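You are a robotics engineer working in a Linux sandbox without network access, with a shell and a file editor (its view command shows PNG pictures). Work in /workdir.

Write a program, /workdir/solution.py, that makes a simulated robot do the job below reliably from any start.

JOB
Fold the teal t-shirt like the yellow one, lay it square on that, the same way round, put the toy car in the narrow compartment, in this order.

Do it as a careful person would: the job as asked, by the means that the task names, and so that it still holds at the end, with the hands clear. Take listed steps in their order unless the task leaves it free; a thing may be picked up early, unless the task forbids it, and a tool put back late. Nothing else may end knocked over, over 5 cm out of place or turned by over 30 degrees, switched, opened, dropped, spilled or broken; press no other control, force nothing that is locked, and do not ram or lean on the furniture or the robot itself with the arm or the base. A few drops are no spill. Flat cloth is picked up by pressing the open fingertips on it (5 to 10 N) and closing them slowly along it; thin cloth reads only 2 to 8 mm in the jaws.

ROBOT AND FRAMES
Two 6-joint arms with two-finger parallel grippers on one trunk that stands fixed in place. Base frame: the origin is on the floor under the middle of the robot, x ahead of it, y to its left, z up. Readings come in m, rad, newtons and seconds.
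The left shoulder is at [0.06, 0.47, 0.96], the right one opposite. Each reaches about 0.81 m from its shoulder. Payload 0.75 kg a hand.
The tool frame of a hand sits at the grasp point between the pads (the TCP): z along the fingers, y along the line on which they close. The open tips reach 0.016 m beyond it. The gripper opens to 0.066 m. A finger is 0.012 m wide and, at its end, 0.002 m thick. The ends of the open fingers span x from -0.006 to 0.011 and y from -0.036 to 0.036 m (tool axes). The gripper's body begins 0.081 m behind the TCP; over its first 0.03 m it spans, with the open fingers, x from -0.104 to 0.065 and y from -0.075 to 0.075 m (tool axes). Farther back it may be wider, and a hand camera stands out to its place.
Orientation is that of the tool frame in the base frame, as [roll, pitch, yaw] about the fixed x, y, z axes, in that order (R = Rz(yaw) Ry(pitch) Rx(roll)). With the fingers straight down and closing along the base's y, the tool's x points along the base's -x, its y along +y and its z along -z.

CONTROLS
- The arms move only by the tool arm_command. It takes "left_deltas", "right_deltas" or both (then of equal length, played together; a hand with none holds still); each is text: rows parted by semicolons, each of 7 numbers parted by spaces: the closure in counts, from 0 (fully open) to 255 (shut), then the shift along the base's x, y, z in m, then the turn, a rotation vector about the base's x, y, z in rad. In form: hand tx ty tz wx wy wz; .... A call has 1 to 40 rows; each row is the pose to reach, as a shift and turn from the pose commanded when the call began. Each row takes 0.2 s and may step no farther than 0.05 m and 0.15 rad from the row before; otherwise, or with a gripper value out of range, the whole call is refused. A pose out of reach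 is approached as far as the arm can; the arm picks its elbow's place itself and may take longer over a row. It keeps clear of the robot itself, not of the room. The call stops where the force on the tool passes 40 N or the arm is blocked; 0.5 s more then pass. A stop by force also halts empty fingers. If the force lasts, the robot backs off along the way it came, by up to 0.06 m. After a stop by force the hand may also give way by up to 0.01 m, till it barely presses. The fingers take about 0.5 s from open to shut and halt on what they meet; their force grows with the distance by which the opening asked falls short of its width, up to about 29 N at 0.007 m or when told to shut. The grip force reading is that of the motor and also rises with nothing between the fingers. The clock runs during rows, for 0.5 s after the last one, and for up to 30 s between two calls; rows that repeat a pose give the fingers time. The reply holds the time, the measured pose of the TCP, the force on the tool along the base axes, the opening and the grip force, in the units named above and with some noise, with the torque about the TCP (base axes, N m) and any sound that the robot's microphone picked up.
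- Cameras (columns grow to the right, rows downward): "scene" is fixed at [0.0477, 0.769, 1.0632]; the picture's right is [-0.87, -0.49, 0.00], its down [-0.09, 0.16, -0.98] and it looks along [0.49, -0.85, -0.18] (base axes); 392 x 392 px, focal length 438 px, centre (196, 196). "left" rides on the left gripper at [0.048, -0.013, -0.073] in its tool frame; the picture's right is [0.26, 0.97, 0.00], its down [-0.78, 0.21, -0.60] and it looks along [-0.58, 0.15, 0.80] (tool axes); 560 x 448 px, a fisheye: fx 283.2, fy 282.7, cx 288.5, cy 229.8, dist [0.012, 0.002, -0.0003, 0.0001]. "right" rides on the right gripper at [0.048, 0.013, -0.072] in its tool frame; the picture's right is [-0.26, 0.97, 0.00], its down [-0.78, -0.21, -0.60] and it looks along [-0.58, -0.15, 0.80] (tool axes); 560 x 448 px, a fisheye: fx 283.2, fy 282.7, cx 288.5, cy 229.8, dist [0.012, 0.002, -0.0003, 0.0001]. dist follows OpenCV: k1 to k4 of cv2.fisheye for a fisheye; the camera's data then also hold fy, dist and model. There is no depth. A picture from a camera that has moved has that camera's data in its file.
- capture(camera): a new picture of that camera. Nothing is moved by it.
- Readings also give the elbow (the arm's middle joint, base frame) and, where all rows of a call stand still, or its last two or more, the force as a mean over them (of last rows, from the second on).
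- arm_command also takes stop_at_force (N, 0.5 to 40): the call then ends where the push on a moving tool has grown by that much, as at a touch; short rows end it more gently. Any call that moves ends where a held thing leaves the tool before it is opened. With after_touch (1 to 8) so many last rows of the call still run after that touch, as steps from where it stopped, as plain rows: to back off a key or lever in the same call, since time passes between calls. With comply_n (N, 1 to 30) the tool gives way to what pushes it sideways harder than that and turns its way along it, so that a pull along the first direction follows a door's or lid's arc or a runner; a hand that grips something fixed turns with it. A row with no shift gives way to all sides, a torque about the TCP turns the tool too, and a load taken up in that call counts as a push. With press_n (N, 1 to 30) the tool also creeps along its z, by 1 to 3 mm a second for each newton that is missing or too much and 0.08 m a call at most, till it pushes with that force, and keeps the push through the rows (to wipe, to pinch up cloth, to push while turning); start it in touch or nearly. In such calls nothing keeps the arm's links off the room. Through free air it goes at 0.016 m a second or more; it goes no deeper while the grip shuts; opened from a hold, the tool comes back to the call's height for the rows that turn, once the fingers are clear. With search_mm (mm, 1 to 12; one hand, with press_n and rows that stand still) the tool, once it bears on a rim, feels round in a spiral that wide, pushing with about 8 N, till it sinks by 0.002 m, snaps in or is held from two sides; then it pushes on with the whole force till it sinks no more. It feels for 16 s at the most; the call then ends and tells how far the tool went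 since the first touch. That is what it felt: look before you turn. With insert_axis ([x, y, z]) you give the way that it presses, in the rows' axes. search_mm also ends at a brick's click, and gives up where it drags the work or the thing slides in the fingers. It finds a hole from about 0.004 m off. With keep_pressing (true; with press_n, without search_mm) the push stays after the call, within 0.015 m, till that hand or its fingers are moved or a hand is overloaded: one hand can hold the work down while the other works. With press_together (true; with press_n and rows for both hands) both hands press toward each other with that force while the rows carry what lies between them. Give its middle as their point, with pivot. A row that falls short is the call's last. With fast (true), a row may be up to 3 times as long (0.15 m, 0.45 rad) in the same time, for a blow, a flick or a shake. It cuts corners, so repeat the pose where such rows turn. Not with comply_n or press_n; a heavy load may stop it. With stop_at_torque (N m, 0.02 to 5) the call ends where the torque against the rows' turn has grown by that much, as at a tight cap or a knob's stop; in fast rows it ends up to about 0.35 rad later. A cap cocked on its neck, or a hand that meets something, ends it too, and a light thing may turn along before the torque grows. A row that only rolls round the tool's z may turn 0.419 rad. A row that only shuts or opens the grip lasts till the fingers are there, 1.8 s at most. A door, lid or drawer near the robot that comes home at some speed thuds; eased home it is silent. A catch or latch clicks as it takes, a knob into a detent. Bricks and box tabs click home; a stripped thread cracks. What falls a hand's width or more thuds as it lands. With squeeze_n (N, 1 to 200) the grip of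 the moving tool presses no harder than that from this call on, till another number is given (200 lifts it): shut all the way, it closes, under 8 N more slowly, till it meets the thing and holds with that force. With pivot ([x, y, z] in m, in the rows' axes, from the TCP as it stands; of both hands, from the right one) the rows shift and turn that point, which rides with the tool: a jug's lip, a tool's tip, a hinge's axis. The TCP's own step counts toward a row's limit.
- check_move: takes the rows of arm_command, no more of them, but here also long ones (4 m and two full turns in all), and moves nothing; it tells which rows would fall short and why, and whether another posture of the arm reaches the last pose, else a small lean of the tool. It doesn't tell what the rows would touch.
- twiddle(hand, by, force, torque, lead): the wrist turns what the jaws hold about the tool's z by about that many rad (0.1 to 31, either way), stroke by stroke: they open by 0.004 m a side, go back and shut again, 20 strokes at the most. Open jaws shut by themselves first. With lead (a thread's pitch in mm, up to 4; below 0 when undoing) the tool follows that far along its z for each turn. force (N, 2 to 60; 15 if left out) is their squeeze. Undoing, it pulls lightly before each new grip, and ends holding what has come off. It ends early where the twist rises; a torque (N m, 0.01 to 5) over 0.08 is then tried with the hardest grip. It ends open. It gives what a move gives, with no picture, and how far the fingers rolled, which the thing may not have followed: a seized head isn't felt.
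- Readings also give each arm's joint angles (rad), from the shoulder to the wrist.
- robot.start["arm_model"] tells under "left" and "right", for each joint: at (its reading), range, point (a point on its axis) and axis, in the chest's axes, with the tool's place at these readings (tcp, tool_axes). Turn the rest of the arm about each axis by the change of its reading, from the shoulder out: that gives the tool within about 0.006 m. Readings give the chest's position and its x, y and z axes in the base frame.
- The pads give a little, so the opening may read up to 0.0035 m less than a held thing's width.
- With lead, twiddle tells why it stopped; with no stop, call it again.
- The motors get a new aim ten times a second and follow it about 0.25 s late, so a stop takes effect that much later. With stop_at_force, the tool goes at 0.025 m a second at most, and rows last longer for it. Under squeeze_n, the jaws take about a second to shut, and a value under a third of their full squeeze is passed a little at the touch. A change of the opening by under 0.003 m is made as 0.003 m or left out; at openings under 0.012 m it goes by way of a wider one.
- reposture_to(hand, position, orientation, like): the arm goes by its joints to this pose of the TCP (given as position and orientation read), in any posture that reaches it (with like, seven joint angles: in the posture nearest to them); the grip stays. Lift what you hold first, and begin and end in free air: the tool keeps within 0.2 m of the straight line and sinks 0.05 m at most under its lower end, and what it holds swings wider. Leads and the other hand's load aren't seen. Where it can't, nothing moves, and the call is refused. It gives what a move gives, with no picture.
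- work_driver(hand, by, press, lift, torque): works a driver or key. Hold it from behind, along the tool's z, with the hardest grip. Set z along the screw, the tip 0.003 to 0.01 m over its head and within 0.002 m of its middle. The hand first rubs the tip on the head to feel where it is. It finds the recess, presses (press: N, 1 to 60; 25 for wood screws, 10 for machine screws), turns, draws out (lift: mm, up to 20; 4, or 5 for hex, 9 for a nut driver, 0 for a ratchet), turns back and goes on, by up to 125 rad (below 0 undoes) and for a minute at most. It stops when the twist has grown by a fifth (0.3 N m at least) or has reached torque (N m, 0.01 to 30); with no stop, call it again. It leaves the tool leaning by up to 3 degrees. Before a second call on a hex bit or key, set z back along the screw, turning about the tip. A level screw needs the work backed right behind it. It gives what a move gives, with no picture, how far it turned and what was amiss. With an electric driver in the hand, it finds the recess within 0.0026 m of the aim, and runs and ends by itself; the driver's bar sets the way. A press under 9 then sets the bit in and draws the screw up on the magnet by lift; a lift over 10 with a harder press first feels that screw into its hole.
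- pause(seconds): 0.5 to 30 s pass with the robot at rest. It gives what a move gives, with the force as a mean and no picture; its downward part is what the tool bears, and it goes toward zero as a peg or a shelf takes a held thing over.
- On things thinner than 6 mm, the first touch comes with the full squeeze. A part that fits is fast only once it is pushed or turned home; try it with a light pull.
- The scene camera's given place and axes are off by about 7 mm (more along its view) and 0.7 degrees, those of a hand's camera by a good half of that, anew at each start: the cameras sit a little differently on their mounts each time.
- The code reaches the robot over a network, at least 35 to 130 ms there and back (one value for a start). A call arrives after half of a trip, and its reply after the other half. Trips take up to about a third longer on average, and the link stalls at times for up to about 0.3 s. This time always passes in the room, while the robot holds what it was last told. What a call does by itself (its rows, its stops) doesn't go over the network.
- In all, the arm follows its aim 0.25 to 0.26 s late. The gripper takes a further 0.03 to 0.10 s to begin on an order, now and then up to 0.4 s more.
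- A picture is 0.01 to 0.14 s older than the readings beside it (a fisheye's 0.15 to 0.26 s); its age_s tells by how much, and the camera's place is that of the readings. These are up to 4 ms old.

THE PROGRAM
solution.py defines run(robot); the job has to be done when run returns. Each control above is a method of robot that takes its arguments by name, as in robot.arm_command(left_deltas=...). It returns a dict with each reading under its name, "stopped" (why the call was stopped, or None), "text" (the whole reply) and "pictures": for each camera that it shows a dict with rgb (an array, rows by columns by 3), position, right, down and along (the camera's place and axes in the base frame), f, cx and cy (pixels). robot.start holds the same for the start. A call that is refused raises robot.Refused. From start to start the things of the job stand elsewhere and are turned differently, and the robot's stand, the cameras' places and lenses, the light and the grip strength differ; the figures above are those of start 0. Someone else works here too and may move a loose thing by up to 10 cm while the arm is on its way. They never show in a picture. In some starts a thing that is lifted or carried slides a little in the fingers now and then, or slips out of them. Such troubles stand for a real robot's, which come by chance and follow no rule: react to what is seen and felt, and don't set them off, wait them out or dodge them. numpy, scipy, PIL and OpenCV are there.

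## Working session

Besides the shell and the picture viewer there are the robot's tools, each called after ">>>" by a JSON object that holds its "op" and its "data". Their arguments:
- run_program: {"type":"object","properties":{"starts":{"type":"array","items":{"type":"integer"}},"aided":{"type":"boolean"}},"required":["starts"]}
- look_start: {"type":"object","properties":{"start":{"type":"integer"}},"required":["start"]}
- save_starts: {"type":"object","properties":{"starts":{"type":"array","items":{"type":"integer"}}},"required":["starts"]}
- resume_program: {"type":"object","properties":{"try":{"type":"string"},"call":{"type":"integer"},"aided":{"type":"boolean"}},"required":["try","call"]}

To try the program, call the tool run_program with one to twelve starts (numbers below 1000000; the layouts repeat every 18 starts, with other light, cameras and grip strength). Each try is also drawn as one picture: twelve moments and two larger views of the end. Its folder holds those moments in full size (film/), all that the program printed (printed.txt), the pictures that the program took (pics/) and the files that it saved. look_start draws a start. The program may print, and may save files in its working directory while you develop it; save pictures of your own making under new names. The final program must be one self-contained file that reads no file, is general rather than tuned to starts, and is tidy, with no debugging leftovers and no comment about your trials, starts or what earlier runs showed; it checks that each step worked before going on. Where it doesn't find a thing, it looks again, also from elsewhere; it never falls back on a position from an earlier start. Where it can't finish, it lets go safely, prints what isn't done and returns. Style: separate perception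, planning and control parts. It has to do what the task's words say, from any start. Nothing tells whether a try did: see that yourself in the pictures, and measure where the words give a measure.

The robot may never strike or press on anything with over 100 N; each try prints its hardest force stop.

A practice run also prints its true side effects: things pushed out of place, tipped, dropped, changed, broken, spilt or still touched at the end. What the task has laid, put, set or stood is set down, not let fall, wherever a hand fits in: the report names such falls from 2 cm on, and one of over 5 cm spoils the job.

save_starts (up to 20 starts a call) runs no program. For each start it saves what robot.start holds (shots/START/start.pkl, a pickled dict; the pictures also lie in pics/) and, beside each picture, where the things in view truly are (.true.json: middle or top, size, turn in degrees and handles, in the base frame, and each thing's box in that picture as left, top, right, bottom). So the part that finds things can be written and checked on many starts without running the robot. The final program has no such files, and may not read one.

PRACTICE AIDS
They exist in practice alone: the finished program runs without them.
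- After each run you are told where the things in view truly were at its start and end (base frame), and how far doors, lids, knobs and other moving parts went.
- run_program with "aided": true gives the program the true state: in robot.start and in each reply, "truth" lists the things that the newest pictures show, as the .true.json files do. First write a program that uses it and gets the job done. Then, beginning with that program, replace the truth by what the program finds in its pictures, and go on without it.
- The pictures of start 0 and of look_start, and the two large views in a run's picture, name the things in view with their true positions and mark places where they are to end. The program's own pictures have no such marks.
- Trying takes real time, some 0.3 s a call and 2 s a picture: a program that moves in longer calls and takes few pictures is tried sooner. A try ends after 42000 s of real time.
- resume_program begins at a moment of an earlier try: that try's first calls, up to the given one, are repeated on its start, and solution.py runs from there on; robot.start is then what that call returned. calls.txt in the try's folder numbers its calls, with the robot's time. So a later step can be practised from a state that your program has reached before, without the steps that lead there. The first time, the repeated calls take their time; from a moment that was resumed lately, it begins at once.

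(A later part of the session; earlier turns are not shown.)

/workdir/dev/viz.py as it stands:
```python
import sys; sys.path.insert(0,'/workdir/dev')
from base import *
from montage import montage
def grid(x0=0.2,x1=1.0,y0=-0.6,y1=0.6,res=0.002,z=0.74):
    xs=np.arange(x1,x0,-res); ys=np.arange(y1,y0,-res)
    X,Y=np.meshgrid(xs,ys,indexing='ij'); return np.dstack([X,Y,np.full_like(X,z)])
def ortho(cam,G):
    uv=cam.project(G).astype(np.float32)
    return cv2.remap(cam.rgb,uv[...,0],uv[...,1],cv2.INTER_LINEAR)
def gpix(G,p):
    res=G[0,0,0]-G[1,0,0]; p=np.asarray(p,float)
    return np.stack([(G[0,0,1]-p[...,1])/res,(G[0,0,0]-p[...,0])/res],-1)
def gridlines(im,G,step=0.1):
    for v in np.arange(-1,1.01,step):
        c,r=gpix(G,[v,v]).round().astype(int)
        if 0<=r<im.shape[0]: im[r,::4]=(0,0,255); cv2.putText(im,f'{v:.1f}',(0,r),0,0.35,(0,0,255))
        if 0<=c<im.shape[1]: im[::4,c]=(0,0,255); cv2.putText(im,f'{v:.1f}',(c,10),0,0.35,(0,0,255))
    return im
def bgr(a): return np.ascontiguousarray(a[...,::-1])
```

>>> {"op": "run_program", "data": {"starts": [86,85,83,81,80,77,76,74,73,72,78,79], "aided": true}}

```text
start 86: the program ran to its end; ended at 783 s after 464 calls; force stops 0; side effects: none; picture: runs/056_start86/film.png
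truly, at the start (base frame, m): teal t-shirt middle [0.465, 0.269, 0.762], its own corners (two of the hem, then the upper outer ends) [[0.381, 0.292, 0.742], [0.432, 0.192, 0.741], [0.492, 0.185, 0.741], [0.391, 0.365, 0.741]], the middle of its top edge [0.522, 0.246, 0.742], 25% lying open; toy car middle [0.348, -0.358, 0.759], turned -56.0 degrees; narrow compartment top [0.505, -0.282, 0.77], turned -99.0 degrees; pink gift box middle [0.625, -0.302, 0.774], turned -99.0 degrees; folded yellow t-shirt middle [0.657, -0.306, 0.774], turned -99.0 degrees; small glue bottle middle [0.385, -0.52, 0.793], turned -90.0 degrees; spare roller sleeve middle [0.463, -0.495, 0.77], turned 90.0 degrees
truly, at the end (base frame, m): teal t-shirt middle [0.438, 0.086, 0.764], its own corners (two of the hem, then the upper outer ends) [[0.493, 0.016, 0.744], [0.431, 0.012, 0.742], [0.46, 0.12, 0.741], [0.392, 0.214, 0.757]], the middle of its top edge [0.491, 0.073, 0.778], 25% lying open; toy car middle [0.374, -0.434, 0.759], turned -179.0 degrees; narrow compartment top [0.504, -0.28, 0.77], turned -98.0 degrees; small glue bottle middle [0.385, -0.52, 0.793], turned -90.0 degrees; spare roller sleeve middle [0.463, -0.495, 0.77], turned 90.0 degrees; pink gift box middle [0.625, -0.298, 0.774], turned -98.0 degrees; round paste brush middle [0.296, -0.554, 0.757], turned 0.0 degrees; spare roller sleeve middle [0.463, -0.558, 0.77], turned 90.0 degrees; small glue bottle middle [0.385, -0.592, 0.793], turned -70.0 degrees; folded yellow t-shirt middle [0.658, -0.302, 0.774], turned -98.0 degrees; folded white t-shirt middle [0.657, -0.303, 0.754], turned -98.0 degrees
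Trouble in lay_on_pile: a hand was opened for practice
The shirt is folded anew: it is not of the yellow one's size
Trouble in spread: the shirt has not come to lie open
Trouble in spread: the shirt has not come to lie open
Trouble in spread: the shirt has not come to lie open
Trouble in spread: the shirt has come to lie on its front
Trouble in spread: the shirt has not come to lie open
Trouble in spread: an arm is held up: right hand out of reach, approached as far as the arm can: row 1 (row 1: joint 6 at its end (1 is at the shoulder); short by 0.029 m and 0.14 rad)
Trouble in letting go: an arm is held up: right hand out of reach, approached as far as the arm can: row 1 (row 1: the arm can't take that pose from this posture; short by 0.01 m and 0.122 rad)
halted

start 85: the program ran to its end; ended at 891 s after 498 calls; force stops 0; side effects: none; picture: runs/056_start85/film.png
truly, at the start (base frame, m): teal t-shirt middle [0.523, 0.363, 0.762], its own corners (two of the hem, then the upper outer ends) [[0.437, 0.374, 0.742], [0.5, 0.281, 0.741], [0.56, 0.283, 0.741], [0.437, 0.448, 0.741]], the middle of its top edge [0.582, 0.347, 0.742], 26% lying open; toy car middle [0.447, -0.27, 0.759], turned 84.0 degrees; narrow compartment top [0.599, -0.178, 0.77], turned -117.0 degrees; pink gift box middle [0.708, -0.233, 0.774], turned -117.0 degrees
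truly, at the end (base frame, m): teal t-shirt middle [0.472, 0.117, 0.763], its own corners (two of the hem, then the upper outer ends) [[0.561, 0.016, 0.745], [0.419, 0.155, 0.792], [0.462, 0.041, 0.741], [0.49, 0.2, 0.744]], the middle of its top edge [0.445, 0.084, 0.742], 24% lying open; toy car middle [0.488, -0.413, 0.759], turned 0.0 degrees; narrow compartment top [0.59, -0.233, 0.77], turned -90.0 degrees; small glue bottle middle [0.485, -0.52, 0.793], turned -90.0 degrees; round paste brush middle [0.396, -0.554, 0.757], turned 0.0 degrees; small glue bottle middle [0.485, -0.592, 0.793], turned -70.0 degrees; pink gift box middle [0.712, -0.233, 0.774], turned -90.0 degrees
Trouble in lay_on_pile: a hand was opened for practice
The shirt is folded anew: its front is not on top
Trouble in spread: the right hand lost its hold
Trouble in spread: an arm is held up: right hand out of reach, approached as far as the arm can: row 1 (row 1: joint 4, 6 at its end (1 is at the shoulder); short by 0.027 m and 0.122 rad)
Trouble in spread: an arm is held up: right hand out of reach, approached as far as the arm can: row 1 (row 1: joint 6 at its end (1 is at the shoulder); short by 0.019 m and 0.105 rad)
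Trouble in spread: an arm is held up: right hand out of reach, approached as far as the arm can: row 1 (row 1: joint 6 at its end (1 is at the shoulder); short by 0.019 m and 0.105 rad)
Trouble in spread: the shirt does not fall open
Trouble in spread: the shirt has not come to lie open
Trouble in spread: an arm is held up: right hand out of reach, approached as far as the arm can: row 1 (row 1: joint 6 at its end (1 is at the shoulder); short by 0.02 m and 0.105 rad)
halted

start 83: the program ran to its end; ended at 1220 s after 896 calls; force stops 0; side effects: gift tee on the floor; picture: runs/056_start83/film.png
truly, at the start (base frame, m): teal t-shirt middle [0.569, 0.298, 0.762], its own corners (two of the hem, then the upper outer ends) [[0.482, 0.307, 0.742], [0.547, 0.216, 0.741], [0.608, 0.219, 0.741], [0.482, 0.381, 0.741]], the middle of its top edge [0.628, 0.284, 0.742], 25% lying open; toy car middle [0.444, -0.375, 0.759], turned -73.0 degrees; narrow compartment top [0.612, -0.264, 0.77], turned -116.0 degrees; pink gift box middle [0.722, -0.316, 0.774], turned -116.0 degrees
truly, at the end (base frame, m): teal t-shirt middle [0.401, 0.434, 0.026], its own corners (two of the hem, then the upper outer ends) [[0.406, 0.376, 0.02], [0.453, 0.506, 0.002], [0.37, 0.362, 0.001], [0.456, 0.402, 0.046]], the middle of its top edge [0.426, 0.446, 0.004], 19% lying open; toy car middle [0.444, -0.424, 0.759], turned -91.0 degrees; narrow compartment top [0.604, -0.263, 0.77], turned -115.0 degrees; small glue bottle middle [0.535, -0.57, 0.793], turned -90.0 degrees; pink gift box middle [0.714, -0.315, 0.774], turned -115.0 degrees
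Trouble in lay_on_pile: a hand was opened for practice
The shirt is folded anew: its front is not on top
Trouble in spread: the shirt has not come to lie open
Trouble in spread: the shirt has not come to lie open
Trouble in spread: the right hand lost its hold
Trouble in spread: the teal shirt is not seen
Trouble in spread: the teal shirt is not seen
Trouble in spread: the teal shirt is not seen
Trouble in spread: the teal shirt is not seen
Trouble in spread: the teal shirt is not seen
Trouble in spread: the teal shirt is not seen
Trouble in spread: the teal shirt is not seen
Trouble in spread: the teal shirt is not seen
Trouble in spread: the teal shirt is not seen
Trouble in spread: the teal shirt is not seen
Trouble in spread: the teal shirt is not seen
Trouble in spread: the teal shirt is not seen
Trouble in spread: the teal shirt is not seen
Trouble in spread: the teal shirt is not seen
Trouble in spread: the teal shirt is not seen
Trouble in spread: the teal shirt is not seen
Trouble in spread: the teal shirt is not seen
Trouble in spread: the teal shirt is not seen
Trouble in spread: the teal shirt is not seen
Trouble in spread: the teal shirt is not seen
Trouble in spread: the teal shirt is not seen
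Trouble in spread: the teal shirt is not seen
Trouble in spread: the teal shirt is not seen
Trouble in spread: the teal shirt is not seen
Trouble in spread: the teal shirt is not seen
Trouble in spread: the teal shirt is not seen
Trouble in spread: the teal shirt is not seen
Trouble in spread: the teal shirt is not seen
Trouble in spread: the teal shirt is not seen
undone ['fold the t-shirt', 'lay it on the yellow one', 'put the car in the compartment']

start 81: the program ran to its end; ended at 1118 s after 847 calls; force stops 0; side effects: gift tee on the floor; picture: runs/056_start81/film.png
truly, at the start (base frame, m): teal t-shirt middle [0.551, 0.259, 0.762], its own corners (two of the hem, then the upper outer ends) [[0.465, 0.259, 0.742], [0.539, 0.175, 0.741], [0.599, 0.184, 0.741], [0.456, 0.332, 0.741]], the middle of its top edge [0.612, 0.251, 0.742], 25% lying open; toy car middle [0.353, -0.347, 0.759], turned -115.0 degrees; narrow compartment top [0.503, -0.328, 0.77], turned -66.0 degrees; pink gift box middle [0.614, -0.278, 0.774], turned -66.0 degrees; folded yellow t-shirt middle [0.643, -0.263, 0.774], turned -66.0 degrees; folded white t-shirt middle [0.642, -0.263, 0.754], turned -66.0 degrees; small glue bottle middle [0.435, -0.57, 0.793], turned -90.0 degrees; spare roller sleeve middle [0.513, -0.545, 0.77], turned 90.0 degrees
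truly, at the end (base frame, m): teal t-shirt middle [0.345, 0.43, 0.03], its own corners (two of the hem, then the upper outer ends) [[0.478, 0.465, 0.02], [0.342, 0.428, 0.099], [0.253, 0.412, 0.001], [0.384, 0.468, 0.001]], the middle of its top edge [0.335, 0.398, 0.002], 18% lying open; toy car middle [0.353, -0.347, 0.759], turned -115.0 degrees; narrow compartment top [0.503, -0.328, 0.77], turned -66.0 degrees; pink gift box middle [0.614, -0.278, 0.774], turned -66.0 degrees; small glue bottle middle [0.435, -0.57, 0.793], turned -90.0 degrees; folded yellow t-shirt middle [0.643, -0.263, 0.774], turned -66.0 degrees; spare roller sleeve middle [0.513, -0.545, 0.77], turned 90.0 degrees; folded white t-shirt middle [0.642, -0.263, 0.754], turned -66.0 degrees
Trouble in fold_across: a hand was opened for practice
The shirt is folded anew: its sides are not folded in
Trouble in spread: the right hand lost its hold
Trouble in spread: the teal shirt is not seen
Trouble in spread: the teal shirt is not seen
Trouble in spread: the teal shirt is not seen
Trouble in spread: the teal shirt is not seen
Trouble in spread: the teal shirt is not seen
Trouble in spread: the teal shirt is not seen
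Trouble in spread: the teal shirt is not seen
Trouble in spread: the teal shirt is not seen
Trouble in spread: the teal shirt is not seen
Trouble in spread: the teal shirt is not seen
Trouble in spread: the teal shirt is not seen
Trouble in spread: the teal shirt is not seen
Trouble in spread: the teal shirt is not seen
Trouble in spread: the teal shirt is not seen
Trouble in spread: the teal shirt is not seen
Trouble in spread: the teal shirt is not seen
Trouble in spread: the teal shirt is not seen
Trouble in spread: the teal shirt is not seen
Trouble in spread: the teal shirt is not seen
Trouble in spread: the teal shirt is not seen
Trouble in spread: the teal shirt is not seen
Trouble in spread: the teal shirt is not seen
Trouble in spread: the teal shirt is not seen
Trouble in spread: the teal shirt is not seen
Trouble in spread: the teal shirt is not seen
Trouble in spread: the teal shirt is not seen
Trouble in spread: the teal shirt is not seen
Trouble in spread: the teal shirt is not seen
Trouble in spread: the teal shirt is not seen
Trouble in spread: the teal shirt is not seen
Trouble in spread: the teal shirt is not seen
Trouble in spread: the teal shirt is not seen
Trouble in spread: the teal shirt is not seen
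undone ['fold the t-shirt', 'lay it on the yellow one', 'put the car in the compartment']

start 80: the program ran to its end; ended at 742 s after 424 calls; force stops 0; side effects: none; picture: runs/056_start80/film.png
truly, at the start (base frame, m): teal t-shirt middle [0.58, 0.32, 0.762], its own corners (two of the hem, then the upper outer ends) [[0.493, 0.315, 0.742], [0.573, 0.236, 0.741], [0.632, 0.249, 0.741], [0.48, 0.388, 0.741]], the middle of its top edge [0.641, 0.316, 0.742], 25% lying open; toy car middle [0.412, -0.225, 0.759], turned -106.0 degrees; pink gift box middle [0.669, -0.237, 0.774], turned -106.0 degrees; folded yellow t-shirt middle [0.7, -0.245, 0.774], turned -106.0 degrees
truly, at the end (base frame, m): teal t-shirt middle [0.465, 0.107, 0.763], its own corners (two of the hem, then the upper outer ends) [[0.459, 0.034, 0.742], [0.468, 0.128, 0.742], [0.391, 0.127, 0.747], [0.379, 0.204, 0.742]], the middle of its top edge [0.518, 0.104, 0.769], 24% lying open; toy car middle [0.412, -0.225, 0.759], turned -106.0 degrees; narrow compartment top [0.546, -0.233, 0.77], turned -87.0 degrees; small glue bottle middle [0.485, -0.52, 0.793], turned -90.0 degrees; round paste brush middle [0.396, -0.554, 0.757], turned 0.0 degrees; pink gift box middle [0.668, -0.227, 0.774], turned -87.0 degrees; spare roller sleeve middle [0.563, -0.495, 0.77], turned 90.0 degrees; small glue bottle middle [0.485, -0.592, 0.793], turned -70.0 degrees
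Trouble in fold_across: a hand was opened for practice
The shirt is folded anew: its sides are not folded in
Trouble in spread: the shirt has not come to lie open
Trouble in spread: the shirt has not come to lie open
Trouble in spread: an arm is held up: right hand out of reach, approached as far as the arm can: row 1 (row 1: joint 4, 6 at its end (1 is at the shoulder); short by 0.017 m and 0.122 rad)
Trouble in spread: the shirt has not come to lie open
Trouble in spread: the shirt has not come to lie open
Trouble in spread: the shirt has not come to lie open
Trouble in spread: an arm is held up: right hand out of reach, approached as far as the arm can: row 1 (row 1: joint 4, 6 at its end (1 is at the shoulder); short by 0.027 m and 0.14 rad)
halted

start 77: the program ran to its end; ended at 630 s after 359 calls; force stops 0; side effects: none; picture: runs/056_start77/film.png
truly, at the start (base frame, m): teal t-shirt middle [0.473, 0.407, 0.762], its own corners (two of the hem, then the upper outer ends) [[0.391, 0.378, 0.742], [0.49, 0.324, 0.741], [0.543, 0.352, 0.741], [0.358, 0.444, 0.741]], the middle of its top edge [0.533, 0.42, 0.742], 25% lying open; toy car middle [0.296, -0.196, 0.759], turned -85.0 degrees; narrow compartment top [0.411, -0.063, 0.77], turned -106.0 degrees; pink gift box middle [0.529, -0.096, 0.774], turned -106.0 degrees; folded yellow t-shirt middle [0.56, -0.104, 0.774], turned -106.0 degrees; folded white t-shirt middle [0.558, -0.105, 0.754], turned -106.0 degrees
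truly, at the end (base frame, m): teal t-shirt middle [0.394, 0.129, 0.748], its own corners (two of the hem, then the upper outer ends) [[0.504, -0.06, 0.742], [0.31, -0.05, 0.768], [0.415, 0.21, 0.756], [0.568, 0.247, 0.741]], the middle of its top edge [0.369, 0.29, 0.742], 71% lying open; toy car middle [0.296, -0.196, 0.759], turned -85.0 degrees; narrow compartment top [0.413, -0.237, 0.77], turned -88.0 degrees; small glue bottle middle [0.385, -0.42, 0.793], turned -90.0 degrees; pink gift box middle [0.535, -0.234, 0.774], turned -88.0 degrees; spare roller sleeve middle [0.463, -0.395, 0.77], turned 90.0 degrees; round paste brush middle [0.296, -0.454, 0.757], turned 0.0 degrees; small glue bottle middle [0.385, -0.492, 0.793], turned -70.0 degrees; spare roller sleeve middle [0.463, -0.458, 0.77], turned 90.0 degrees; folded yellow t-shirt middle [0.568, -0.232, 0.774], turned -89.0 degrees; folded white t-shirt middle [0.569, -0.232, 0.754], turned -89.0 degrees; spare roller sleeve middle [0.463, -0.521, 0.77], turned 90.0 degrees; red nozzle cap middle [0.355, -0.56, 0.751], turned 90.0 degrees; red nozzle cap middle [0.4, -0.56, 0.751], turned 90.0 degrees; spare roller sleeve middle [0.463, -0.584, 0.77], turned 90.0 degrees
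Trouble in spread: a hand was opened for practice
Trouble in spread: the shirt has not come to lie open
Trouble in spread: the shirt has not come to lie open
Trouble in spread: the shirt has not come to lie open
Trouble in spread: an arm is held up: right hand out of reach, approached as far as the arm can: row 1 (row 1: joint 4, 6 at its end (1 is at the shoulder); short by 0.026 m and 0.14 rad)
Trouble in spread: the shirt has not come to lie open
Trouble in spread: an arm is held up: right hand out of reach, approached as far as the arm can: row 1 (row 1: joint 6 at its end (1 is at the shoulder); short by 0.01 m and 0.087 rad)
halted

start 76: the program ran to its end; ended at 724 s after 392 calls; force stops 0; side effects: none; picture: runs/056_start76/film.png
truly, at the start (base frame, m): teal t-shirt middle [0.495, 0.339, 0.762], its own corners (two of the hem, then the upper outer ends) [[0.414, 0.37, 0.742], [0.454, 0.265, 0.741], [0.514, 0.253, 0.741], [0.431, 0.441, 0.741]], the middle of its top edge [0.55, 0.311, 0.742], 26% lying open; toy car middle [0.389, -0.154, 0.759], turned 9.0 degrees; narrow compartment top [0.587, -0.272, 0.77], turned -77.0 degrees; pink gift box middle [0.706, -0.244, 0.774], turned -77.0 degrees
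truly, at the end (base frame, m): teal t-shirt middle [0.497, 0.074, 0.767], its own corners (two of the hem, then the upper outer ends) [[0.479, 0.045, 0.741], [0.574, 0.08, 0.742], [0.409, 0.181, 0.745], [0.44, 0.102, 0.741]], the middle of its top edge [0.576, 0.088, 0.781], 20% lying open; toy car middle [0.389, -0.154, 0.759], turned 9.0 degrees; narrow compartment top [0.587, -0.272, 0.77], turned -77.0 degrees; small glue bottle middle [0.485, -0.52, 0.793], turned -90.0 degrees; round paste brush middle [0.396, -0.554, 0.757], turned 0.0 degrees; spare roller sleeve middle [0.563, -0.495, 0.77], turned 90.0 degrees; small glue bottle middle [0.485, -0.592, 0.793], turned -70.0 degrees; pink gift box middle [0.706, -0.244, 0.774], turned -77.0 degrees
Trouble in spread: a hand was opened for practice
Trouble in spread: the shirt has not come to lie open
Trouble in spread: the shirt has not come to lie open
Trouble in spread: the shirt has not come to lie open
Trouble in spread: an arm is held up: right hand out of reach, approached as far as the arm can: row 1 (row 1: joint 4, 6 at its end (1 is at the shoulder); short by 0.02 m and 0.122 rad)
Trouble in spread: the shirt has not come to lie open
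Trouble in spread: the right hand lost its hold
Trouble in spread: the shirt has not come to lie open
Trouble in spread: an arm is held up: right hand out of reach, approached as far as the arm can: row 1 (row 1: joint 4, 6 at its end (1 is at the shoulder); short by 0.019 m and 0.122 rad)
Trouble in spread: an arm is held up: right hand out of reach, approached as far as the arm can: row 1 (row 1: joint 4, 6 at its end (1 is at the shoulder); short by 0.024 m and 0.14 rad)
halted

start 74: the program ran to its end; ended at 194 s after 112 calls; force stops 0; side effects: none; picture: runs/056_start74/film.png
truly, at the start (base frame, m): teal t-shirt middle [0.472, 0.385, 0.762], its own corners (two of the hem, then the upper outer ends) [[0.386, 0.389, 0.742], [0.456, 0.302, 0.741], [0.516, 0.308, 0.741], [0.381, 0.463, 0.741]], the middle of its top edge [0.533, 0.374, 0.742], 25% lying open; toy car middle [0.421, -0.144, 0.759], turned -91.0 degrees; narrow compartment top [0.505, -0.285, 0.77], turned -92.0 degrees; pink gift box middle [0.627, -0.289, 0.774], turned -92.0 degrees; folded yellow t-shirt middle [0.659, -0.289, 0.774], turned -92.0 degrees
truly, at the end (base frame, m): teal t-shirt middle [0.408, 0.135, 0.747], its own corners (two of the hem, then the upper outer ends) [[0.508, -0.071, 0.742], [0.358, -0.047, 0.748], [0.434, 0.214, 0.752], [0.6, 0.233, 0.744]], the middle of its top edge [0.4, 0.299, 0.744], 70% lying open; toy car middle [0.421, -0.144, 0.759], turned -91.0 degrees; narrow compartment top [0.505, -0.285, 0.77], turned -92.0 degrees; small glue bottle middle [0.435, -0.47, 0.793], turned -90.0 degrees; round paste brush middle [0.346, -0.504, 0.757], turned 0.0 degrees; pink gift box middle [0.627, -0.289, 0.774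], turned -92.0 degrees; spare roller sleeve middle [0.513, -0.445, 0.77], turned 90.0 degrees; small glue bottle middle [0.435, -0.542, 0.793], turned -70.0 degrees; spare roller sleeve middle [0.513, -0.508, 0.77], turned 90.0 degrees; folded yellow t-shirt middle [0.659, -0.289, 0.774], turned -92.0 degrees
Trouble in spread: a hand was opened for practice
halted

start 73: the program ran to its end; ended at 729 s after 421 calls; force stops 0; side effects: none; picture: runs/056_start73/film.png
truly, at the start (base frame, m): teal t-shirt middle [0.519, 0.275, 0.762], its own corners (two of the hem, then the upper outer ends) [[0.433, 0.265, 0.742], [0.516, 0.191, 0.741], [0.575, 0.207, 0.741], [0.416, 0.337, 0.741]], the middle of its top edge [0.58, 0.275, 0.742], 26% lying open; toy car middle [0.458, -0.416, 0.759], turned 60.0 degrees; narrow compartment top [0.62, -0.337, 0.77], turned -63.0 degrees
truly, at the end (base frame, m): teal t-shirt middle [0.523, 0.108, 0.764], its own corners (two of the hem, then the upper outer ends) [[0.51, 0.087, 0.753], [0.54, 0.064, 0.741], [0.484, 0.189, 0.741], [0.407, 0.175, 0.742]], the middle of its top edge [0.541, 0.084, 0.781], 24% lying open; toy car middle [0.458, -0.416, 0.759], turned 60.0 degrees; narrow compartment top [0.62, -0.337, 0.77], turned -63.0 degrees; small glue bottle middle [0.485, -0.52, 0.793], turned -90.0 degrees; round paste brush middle [0.396, -0.554, 0.757], turned 0.0 degrees; spare roller sleeve middle [0.563, -0.495, 0.77], turned 90.0 degrees; small glue bottle middle [0.485, -0.592, 0.793], turned -70.0 degrees
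Trouble in spread: the left arm does not reach [0.58 0.39 1.1 ]
Trouble in spread: the shirt has not come to lie open
Trouble in spread: an arm is held up: right hand out of reach, approached as far as the arm can: row 1 (row 1: joint 4, 6 at its end (1 is at the shoulder); short by 0.023 m and 0.14 rad)
Trouble in spread: an arm is held up: right hand out of reach, approached as far as the arm can: row 1 (row 1: joint 6 at its end (1 is at the shoulder); short by 0.023 m and 0.14 rad)
Trouble in letting go: an arm is held up: right hand out of reach, approached as far as the arm can: row 1 (row 1: the arm can't take that pose from this posture; short by 0.012 m and 0.105 rad)
Trouble in spread: the right hand lost its hold
Trouble in spread: the shirt has not come to lie open
Trouble in spread: the shirt has not come to lie open
Trouble in spread: the shirt has not come to lie open
Trouble in spread: the shirt has not come to lie open
Trouble in spread: the right hand lost its hold
Trouble in spread: an arm is held up: right hand out of reach, approached as far as the arm can: row 1 (row 1: joint 6 at its end (1 is at the shoulder); short by 0.016 m and 0.14 rad)
halted

start 72: the program ran to its end; ended at 792 s after 449 calls; force stops 0; side effects: none; picture: runs/056_start72/film.png
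truly, at the start (base frame, m): teal t-shirt middle [0.573, 0.34, 0.762], its own corners (two of the hem, then the upper outer ends) [[0.488, 0.322, 0.742], [0.578, 0.256, 0.741], [0.635, 0.278, 0.741], [0.464, 0.392, 0.741]], the middle of its top edge [0.634, 0.346, 0.742], 26% lying open; toy car middle [0.475, -0.253, 0.759], turned 115.0 degrees; narrow compartment top [0.601, -0.318, 0.77], turned -82.0 degrees
truly, at the end (base frame, m): teal t-shirt middle [0.448, 0.229, 0.747], its own corners (two of the hem, then the upper outer ends) [[0.63, 0.101, 0.742], [0.59, 0.385, 0.748], [0.384, 0.396, 0.759], [0.396, 0.003, 0.741]], the middle of its top edge [0.463, 0.227, 0.742], 68% lying open; toy car middle [0.475, -0.253, 0.759], turned 115.0 degrees; narrow compartment top [0.601, -0.318, 0.77], turned -82.0 degrees; small glue bottle middle [0.485, -0.52, 0.793], turned -90.0 degrees; round paste brush middle [0.396, -0.554, 0.757], turned 0.0 degrees; spare roller sleeve middle [0.563, -0.495, 0.77], turned 90.0 degrees; small glue bottle middle [0.485, -0.592, 0.793], turned -70.0 degrees; pink gift box middle [0.721, -0.301, 0.774], turned -82.0 degrees
Trouble in spread: a hand was opened for practice
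Trouble in spread: an arm is held up: right hand out of reach, approached as far as the arm can: row 1 (row 1: joint 6 at its end (1 is at the shoulder); short by 0.014 m and 0.087 rad)
Trouble in letting go: an arm is held up: right hand out of reach, approached as far as the arm can: row 1 (row 1: the arm can't take that pose from this posture; short by 0.028 m and 0.14 rad)
Trouble in spread: the shirt has not come to lie open
Trouble in spread: the shirt has not come to lie open
Trouble in spread: an arm is held up: right hand out of reach, approached as far as the arm can: row 1 (row 1: joint 4, 6 at its end (1 is at the shoulder); short by 0.016 m and 0.105 rad)
Trouble in letting go: an arm is held up: right hand out of reach, approached as far as the arm can: row 2 (row 2: joint 4, 6 at its end (1 is at the shoulder); short by 0.013 m and 0.105 rad)
Trouble in spread: the shirt does not fall open
Trouble in spread: the shirt has not come to lie open
Trouble in spread: the shirt has not come to lie open
Trouble in spread: the right hand lost its hold
Trouble in spread: the shirt has not come to lie open
Trouble in spread: the shirt has come to lie on its front
Trouble in spread: the shirt has not come to lie open
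halted

start 78: the program ran to its end; ended at 755 s after 438 calls; force stops 0; side effects: none; picture: runs/056_start78/film.png
truly, at the start (base frame, m): teal t-shirt middle [0.428, 0.164, 0.762], its own corners (two of the hem, then the upper outer ends) [[0.342, 0.157, 0.742], [0.422, 0.08, 0.741], [0.481, 0.094, 0.741], [0.327, 0.23, 0.741]], the middle of its top edge [0.489, 0.161, 0.742], 25% lying open; toy car middle [0.308, -0.358, 0.759], turned -95.0 degrees; narrow compartment top [0.441, -0.321, 0.77], turned -107.0 degrees; pink gift box middle [0.558, -0.356, 0.774], turned -107.0 degrees; folded yellow t-shirt middle [0.59, -0.364, 0.774], turned -107.0 degrees; folded white t-shirt middle [0.587, -0.365, 0.754], turned -107.0 degrees
truly, at the end (base frame, m): teal t-shirt middle [0.422, 0.119, 0.764], its own corners (two of the hem, then the upper outer ends) [[0.316, 0.176, 0.751], [0.442, 0.033, 0.742], [0.404, 0.1, 0.741], [0.452, 0.026, 0.742]], the middle of its top edge [0.422, 0.209, 0.743], 21% lying open; toy car middle [0.308, -0.358, 0.759], turned -95.0 degrees; narrow compartment top [0.441, -0.321, 0.77], turned -107.0 degrees; pink gift box middle [0.558, -0.356, 0.774], turned -107.0 degrees; folded yellow t-shirt middle [0.59, -0.364, 0.774], turned -107.0 degrees; folded white t-shirt middle [0.587, -0.365, 0.754], turned -107.0 degrees; small glue bottle middle [0.385, -0.62, 0.793], turned -90.0 degrees; spare roller sleeve middle [0.463, -0.595, 0.77], turned 90.0 degrees
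Trouble in fold_side: a hand was opened for practice
The shirt is folded anew: it does not lie flat on its front with one side folded
Trouble in spread: the shirt has not come to lie open
Trouble in spread: the shirt has come to lie on its front
Trouble in spread: the shirt has come to lie on its front
Trouble in spread: an arm is held up: right hand out of reach, approached as far as the arm can: row 1 (row 1: joint 6 at its end (1 is at the shoulder); short by 0.023 m and 0.105 rad)
Trouble in spread: the shirt has not come to lie open
Trouble in spread: the shirt has come to lie on its front
Trouble in spread: an arm is held up: right hand out of reach, approached as far as the arm can: row 1 (row 1: joint 6 at its end (1 is at the shoulder); short by 0.021 m and 0.105 rad)
Trouble in spread: the shirt has not come to lie open
Trouble in spread: an arm is held up: right hand out of reach, approached as far as the arm can: row 1 (row 1: joint 6 at its end (1 is at the shoulder); short by 0.023 m and 0.122 rad)
halted

start 79: the program ran to its end; ended at 736 s after 410 calls; force stops 0; side effects: none; picture: runs/056_start79/film.png
truly, at the start (base frame, m): teal t-shirt middle [0.474, 0.234, 0.762], its own corners (two of the hem, then the upper outer ends) [[0.391, 0.259, 0.742], [0.439, 0.158, 0.741], [0.499, 0.15, 0.741], [0.403, 0.331, 0.741]], the middle of its top edge [0.53, 0.21, 0.742], 26% lying open; toy car middle [0.398, -0.285, 0.759], turned 3.0 degrees; narrow compartment top [0.535, -0.376, 0.77], turned -96.0 degrees
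truly, at the end (base frame, m): teal t-shirt middle [0.41, 0.123, 0.767], its own corners (two of the hem, then the upper outer ends) [[0.512, 0.128, 0.742], [0.415, 0.089, 0.741], [0.405, 0.198, 0.751], [0.387, 0.18, 0.791]], the middle of its top edge [0.466, 0.088, 0.789], 21% lying open; toy car middle [0.398, -0.285, 0.759], turned 3.0 degrees; narrow compartment top [0.535, -0.376, 0.77], turned -96.0 degrees; small glue bottle middle [0.435, -0.57, 0.793], turned -90.0 degrees; pink gift box middle [0.656, -0.389, 0.774], turned -96.0 degrees; spare roller sleeve middle [0.513, -0.545, 0.77], turned 90.0 degrees; round paste brush middle [0.346, -0.604, 0.757], turned 0.0 degrees
Trouble in fold_side: a hand was opened for practice
The shirt is folded anew: it does not lie flat on its front with one side folded
The shirt is folded anew: it does not lie flat on its front with one side folded
Trouble in spread: the shirt has come to lie on its front
Trouble in spread: the shirt has come to lie on its front
Trouble in spread: an arm is held up: right hand out of reach, approached as far as the arm can: row 1 (row 1: joint 6 at its end (1 is at the shoulder); short by 0.017 m and 0.14 rad)
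Trouble in spread: the shirt has not come to lie open
Trouble in spread: the shirt has not come to lie open
Trouble in spread: the shirt has come to lie on its front
Trouble in spread: an arm is held up: right hand out of reach, approached as far as the arm can: row 1 (row 1: joint 4, 6 at its end (1 is at the shoulder); short by 0.029 m and 0.14 rad)
Trouble in letting go: an arm is held up: right hand out of reach, approached as far as the arm can: row 2 (row 2: joint 4, 6 at its end (1 is at the shoulder); short by 0.006 m and 0.087 rad)
halted
```

```bash
cd /workdir/dev; ls -la ../runs/056*/log.pkl | awk '{print $5/1e6,$9}'; python3 t_lies.py 056_ ; python3 t_lies2.py 6 266 056_start7 0 36 | cut -c1-290
```

```text
64.1593 ../runs/056_start72/log.pkl
57.3596 ../runs/056_start73/log.pkl
22.662 ../runs/056_start74/log.pkl
55.1051 ../runs/056_start76/log.pkl
53.6376 ../runs/056_start77/log.pkl
63.3939 ../runs/056_start78/log.pkl
61.1359 ../runs/056_start79/log.pkl
62.6577 ../runs/056_start80/log.pkl
158.579 ../runs/056_start81/log.pkl
158.506 ../runs/056_start83/log.pkl
73.2294 ../runs/056_start85/log.pkl
70.9801 ../runs/056_start86/log.pkl
056_start72 12
056_start73 11
056_start74 2
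056_start76 10
056_start77 8
056_start78 10
056_start79 9
056_start80 8
056_start81 2
056_start83 4
056_start85 8
056_start86 8
0 056_start72 [('left', (0.0042, [0.466, 0.38, 0.741]))] []  [' a hand was opened for practice'] []
1 056_start72 [('left', (0.0046, [0.434, 0.27, 0.742]))] [[[0.502, 0.089, 1.009]]] R0(2) [' an arm is held up: right hand out of reac', ' go: an arm is held up: right hand out of '] [1.   1.01 1.17 1.17 1.34]
2 056_start72 [('left', (0.0023, [0.612, 0.067, 0.746]))] [[[0.398, 0.139, 1.023]]] R2(3) [' the shirt has not come to lie open'] [1.2  1.07 1.   1.28 1.14]
3 056_start72 [('left', (0.0049, [0.473, 0.368, 0.741]))] [[[0.456, 0.146, 0.922]]] R2(3) [' the shirt has not come to lie open'] [1.31 1.11 0.9  1.02 0.93]
4 056_start72 [('left', (0.003, [0.636, 0.255, 0.744]))] [[[0.464, 0.055, 0.88], [0.477, -0.033, 0.912]]] R2(14) [' an arm is held up: right hand out of reac', ' go: an arm is held up: right hand out of '] [1.03 0.89 0.91 1.34 1.13]
5 056_start72 [('left', (0.0034, [0.413, 0.117, 0.743]))] [[[0.463, 0.096, 1.094], [0.491, 0.038, 1.098], [0.532, 0.108, 1.106], [0.451, 0.157, 1.122]]]  [' the shirt does not fall open'] [1.1  1.16 1.23 1.11 1.28]
6 056_start72 [('left', (0.0072, [0.389, 0.094, 0.742]))] [[[0.465, 0.16, 1.015], [0.494, 0.056, 1.047]]] R3(5) [' the shirt has not come to lie open'] [1.03 1.18 1.26 1.   1.16]
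7 056_start72 [('left', (0.0046, [0.385, -0.003, 0.741]))] [[[0.44, 0.103, 0.914], [0.425, 0.186, 0.934]]] R2(1) [' the shirt has not come to lie open'] [1.06 0.91 0.9  1.34 1.11]
8 056_start72 [('left', (0.0046, [0.59, 0.103, 0.744]))] [[[0.505, 0.185, 0.912]]] R3(10) [' the right hand lost its hold'] [1.08 1.33 1.09 0.89 1.03]
9 056_start72 [('left', (0.0034, [0.373, 0.422, 0.739]))] [[[0.46, 0.107, 0.938]]] R4(6) [' the shirt has not come to lie open'] [1.12 1.34 1.05 0.91 0.97]
10 056_start72 [('left', (0.0042, [0.382, -0.001, 0.742]))] [[[0.423, 0.075, 0.921], [0.497, 0.128, 0.925]]] R1(3) [' the shirt has come to lie on its front'] [1.04 0.9  0.91 1.36 1.13]
11 056_start72 [('left', (0.0042, [0.564, 0.074, 0.745]))] [[[0.455, 0.177, 0.925], [0.46, 0.129, 0.937]]] R0(4) [' the shirt has not come to lie open'] [0.91 1.06 1.31 0.91 1.11]
12 056_start73 [('left', (0.0031, [0.417, 0.317, 0.74]))] [[[0.486, 0.125, 0.934], [0.485, 0.061, 0.934]]] R1(2) [' the left arm does not reach [0.58 0.39 1.'] [1.07 0.92 0.93 1.33 1.14]
13 056_start73 [('left', (0.004, [0.449, 0.03, 0.739]))] [[[0.408, 0.163, 0.926]]] R3(4) [' the shirt has not come to lie open'] [1.1  1.33 1.04 0.91 0.97]
14 056_start73 [('left', (0.0047, [0.58, 0.3, 0.74]))] [[[0.465, 0.095, 0.905], [0.381, 0.071, 0.929]]] R0(3) [' an arm is held up: right hand out of reac'] [0.89 1.04 1.35 0.92 1.14]
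15 056_start73 [('left', (0.0025, [0.465, 0.2, 0.739]))] [[[0.455, 0.095, 0.953]]] R4(6) [' an arm is held up: right hand out of reac', ' go: an arm is held up: right hand out of '] [1.32 1.13 0.95 1.04 0.98]
16 056_start73 [('left', (0.004, [0.483, 0.153, 0.739]))] [[[0.519, 0.086, 0.949]]] R1(7) [' the right hand lost its hold'] [1.   1.   1.13 1.14 1.27]
17 056_start73 [('left', (0.0015, [0.377, 0.379, 0.739]))] [[[0.503, 0.088, 0.956]]] R1(8) [' the shirt has not come to lie open'] [1.01 1.02 1.17 1.14 1.28]
18 056_start73 [('left', (0.0, [0.428, 0.374, 0.739]))] [[[0.5, 0.108, 0.94]]] R1(8) [' the shirt has not come to lie open'] [1.   1.   1.15 1.15 1.26]
19 056_start73 [('left', (0.0037, [0.442, 0.348, 0.74]))] [[[0.527, 0.156, 0.977]]] R1(10) [' the shirt has not come to lie open'] [1.05 1.03 1.11 1.2  1.22]
20 056_start73 [('left', (0.0056, [0.497, 0.081, 0.74]))] [[[0.427, 0.117, 0.906]]] R2(2) [' the shirt has not come to lie open'] [1.35 1.09 0.89 1.03 0.96]
21 056_start73 [('left', (0.0047, [0.579, 0.292, 0.74]))] [[[0.491, 0.144, 0.917], [0.425, 0.12, 0.933]]] R1(2) [' the right hand lost its hold'] [1.04 0.9  0.92 1.37 1.14]
22 056_start73 [('left', (0.0068, [0.398, 0.387, 0.74]))] [[[0.424, 0.092, 0.945], [0.449, -0.008, 0.949]]] R2(5) [' an arm is held up: right hand out of reac'] [1.07 0.93 0.94 1.32 1.14]
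23 056_start74 [('left', (0.0031, [0.376, 0.446, 0.741]))] [[[0.424, 0.054, 0.932], [0.421, 0.116, 0.936]]] R1(2) [' a hand was opened for practice'] [1.07 0.92 0.93 1.33 1.14]
24 056_start74 [('left', (0.0041, [0.383, 0.158, 0.74]))] [[[0.44, 0.161, 0.937], [0.445, 0.053, 0.937]]] R1(2) [] [1.07 0.92 0.93 1.34 1.14]
25 056_start76 [('left', (0.0038, [0.432, 0.426, 0.742]))] [[[0.508, 0.056, 0.928], [0.516, 0.12, 0.932]]] R1(2) [' a hand was opened for practice'] [1.06 0.91 0.93 1.32 1.13]
26 056_start76 [('left', (0.0035, [0.41, 0.033, 0.744]))] [[[0.422, 0.105, 0.928], [0.502, 0.168, 0.94]]] R2(2) [' the shirt has not come to lie open'] [1.06 0.92 0.92 1.32 1.1 ]
27 056_start76 [('left', (0.0036, [0.592, 0.352, 0.744]))] [[[0.448, 0.115, 0.893]]] R2(5) [' the shirt has not come to lie open'] [1.35 1.06 0.88 1.04 0.94]
28 056_start76 [('left', (0.0035, [0.615, 0.287, 0.745]))] [[[0.508, 0.155, 0.909], [0.424, 0.123, 0.929]]] R1(4) [' the shirt has not come to lie open'] [1.03 0.89 0.92 1.35 1.14]
29 056_start76 [('left', (0.0035, [0.39, 0.013, 0.743]))] [[[0.447, 0.105, 0.913]]] R3(5) [' an arm is held up: right hand out of reac'] [1.08 1.34 1.04 0.89 0.96]
30 056_start76 [('left', (0.0031, [0.401, 0.207, 0.741]))] [[[0.46, 0.127, 0.93]]] R3(6) [' the shirt has not come to lie open'] [1.11 1.34 1.05 0.91 0.97]
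31 056_start76 [('left', (0.0025, [0.654, 0.259, 0.75]))] [[[0.507, 0.165, 0.915], [0.421, 0.125, 0.931]]] R0(4) [' the right hand lost its hold'] [0.89 1.02 1.34 0.92 1.14]
32 056_start76 [('left', (0.006, [0.383, 0.425, 0.743]))] [[[0.529, 0.133, 0.984]]] R3(3) [' the shirt has not come to lie open'] [0.96 1.11 1.35 0.99 1.22]
33 056_start76 [('left', (0.0039, [0.402, -0.007, 0.742]))] [[[0.441, 0.108, 0.905]]] R2(3) [' an arm is held up: right hand out of reac'] [1.34 1.08 0.89 1.04 0.95]
34 056_start76 [('left', (0.0046, [0.483, 0.191, 0.743]))] [[[0.465, 0.085, 0.934]]] R0(4) [' an arm is held up: right hand out of reac'] [0.92 1.07 1.33 0.92 1.14]
35 056_start77 [('right', (0.0027, [0.375, -0.054, 0.781]))] [[[0.443, 0.052, 0.923], [0.444, 0.124, 0.927]]] R1(2) [' a hand was opened for practice'] [1.06 0.91 0.93 1.33 1.14]
```

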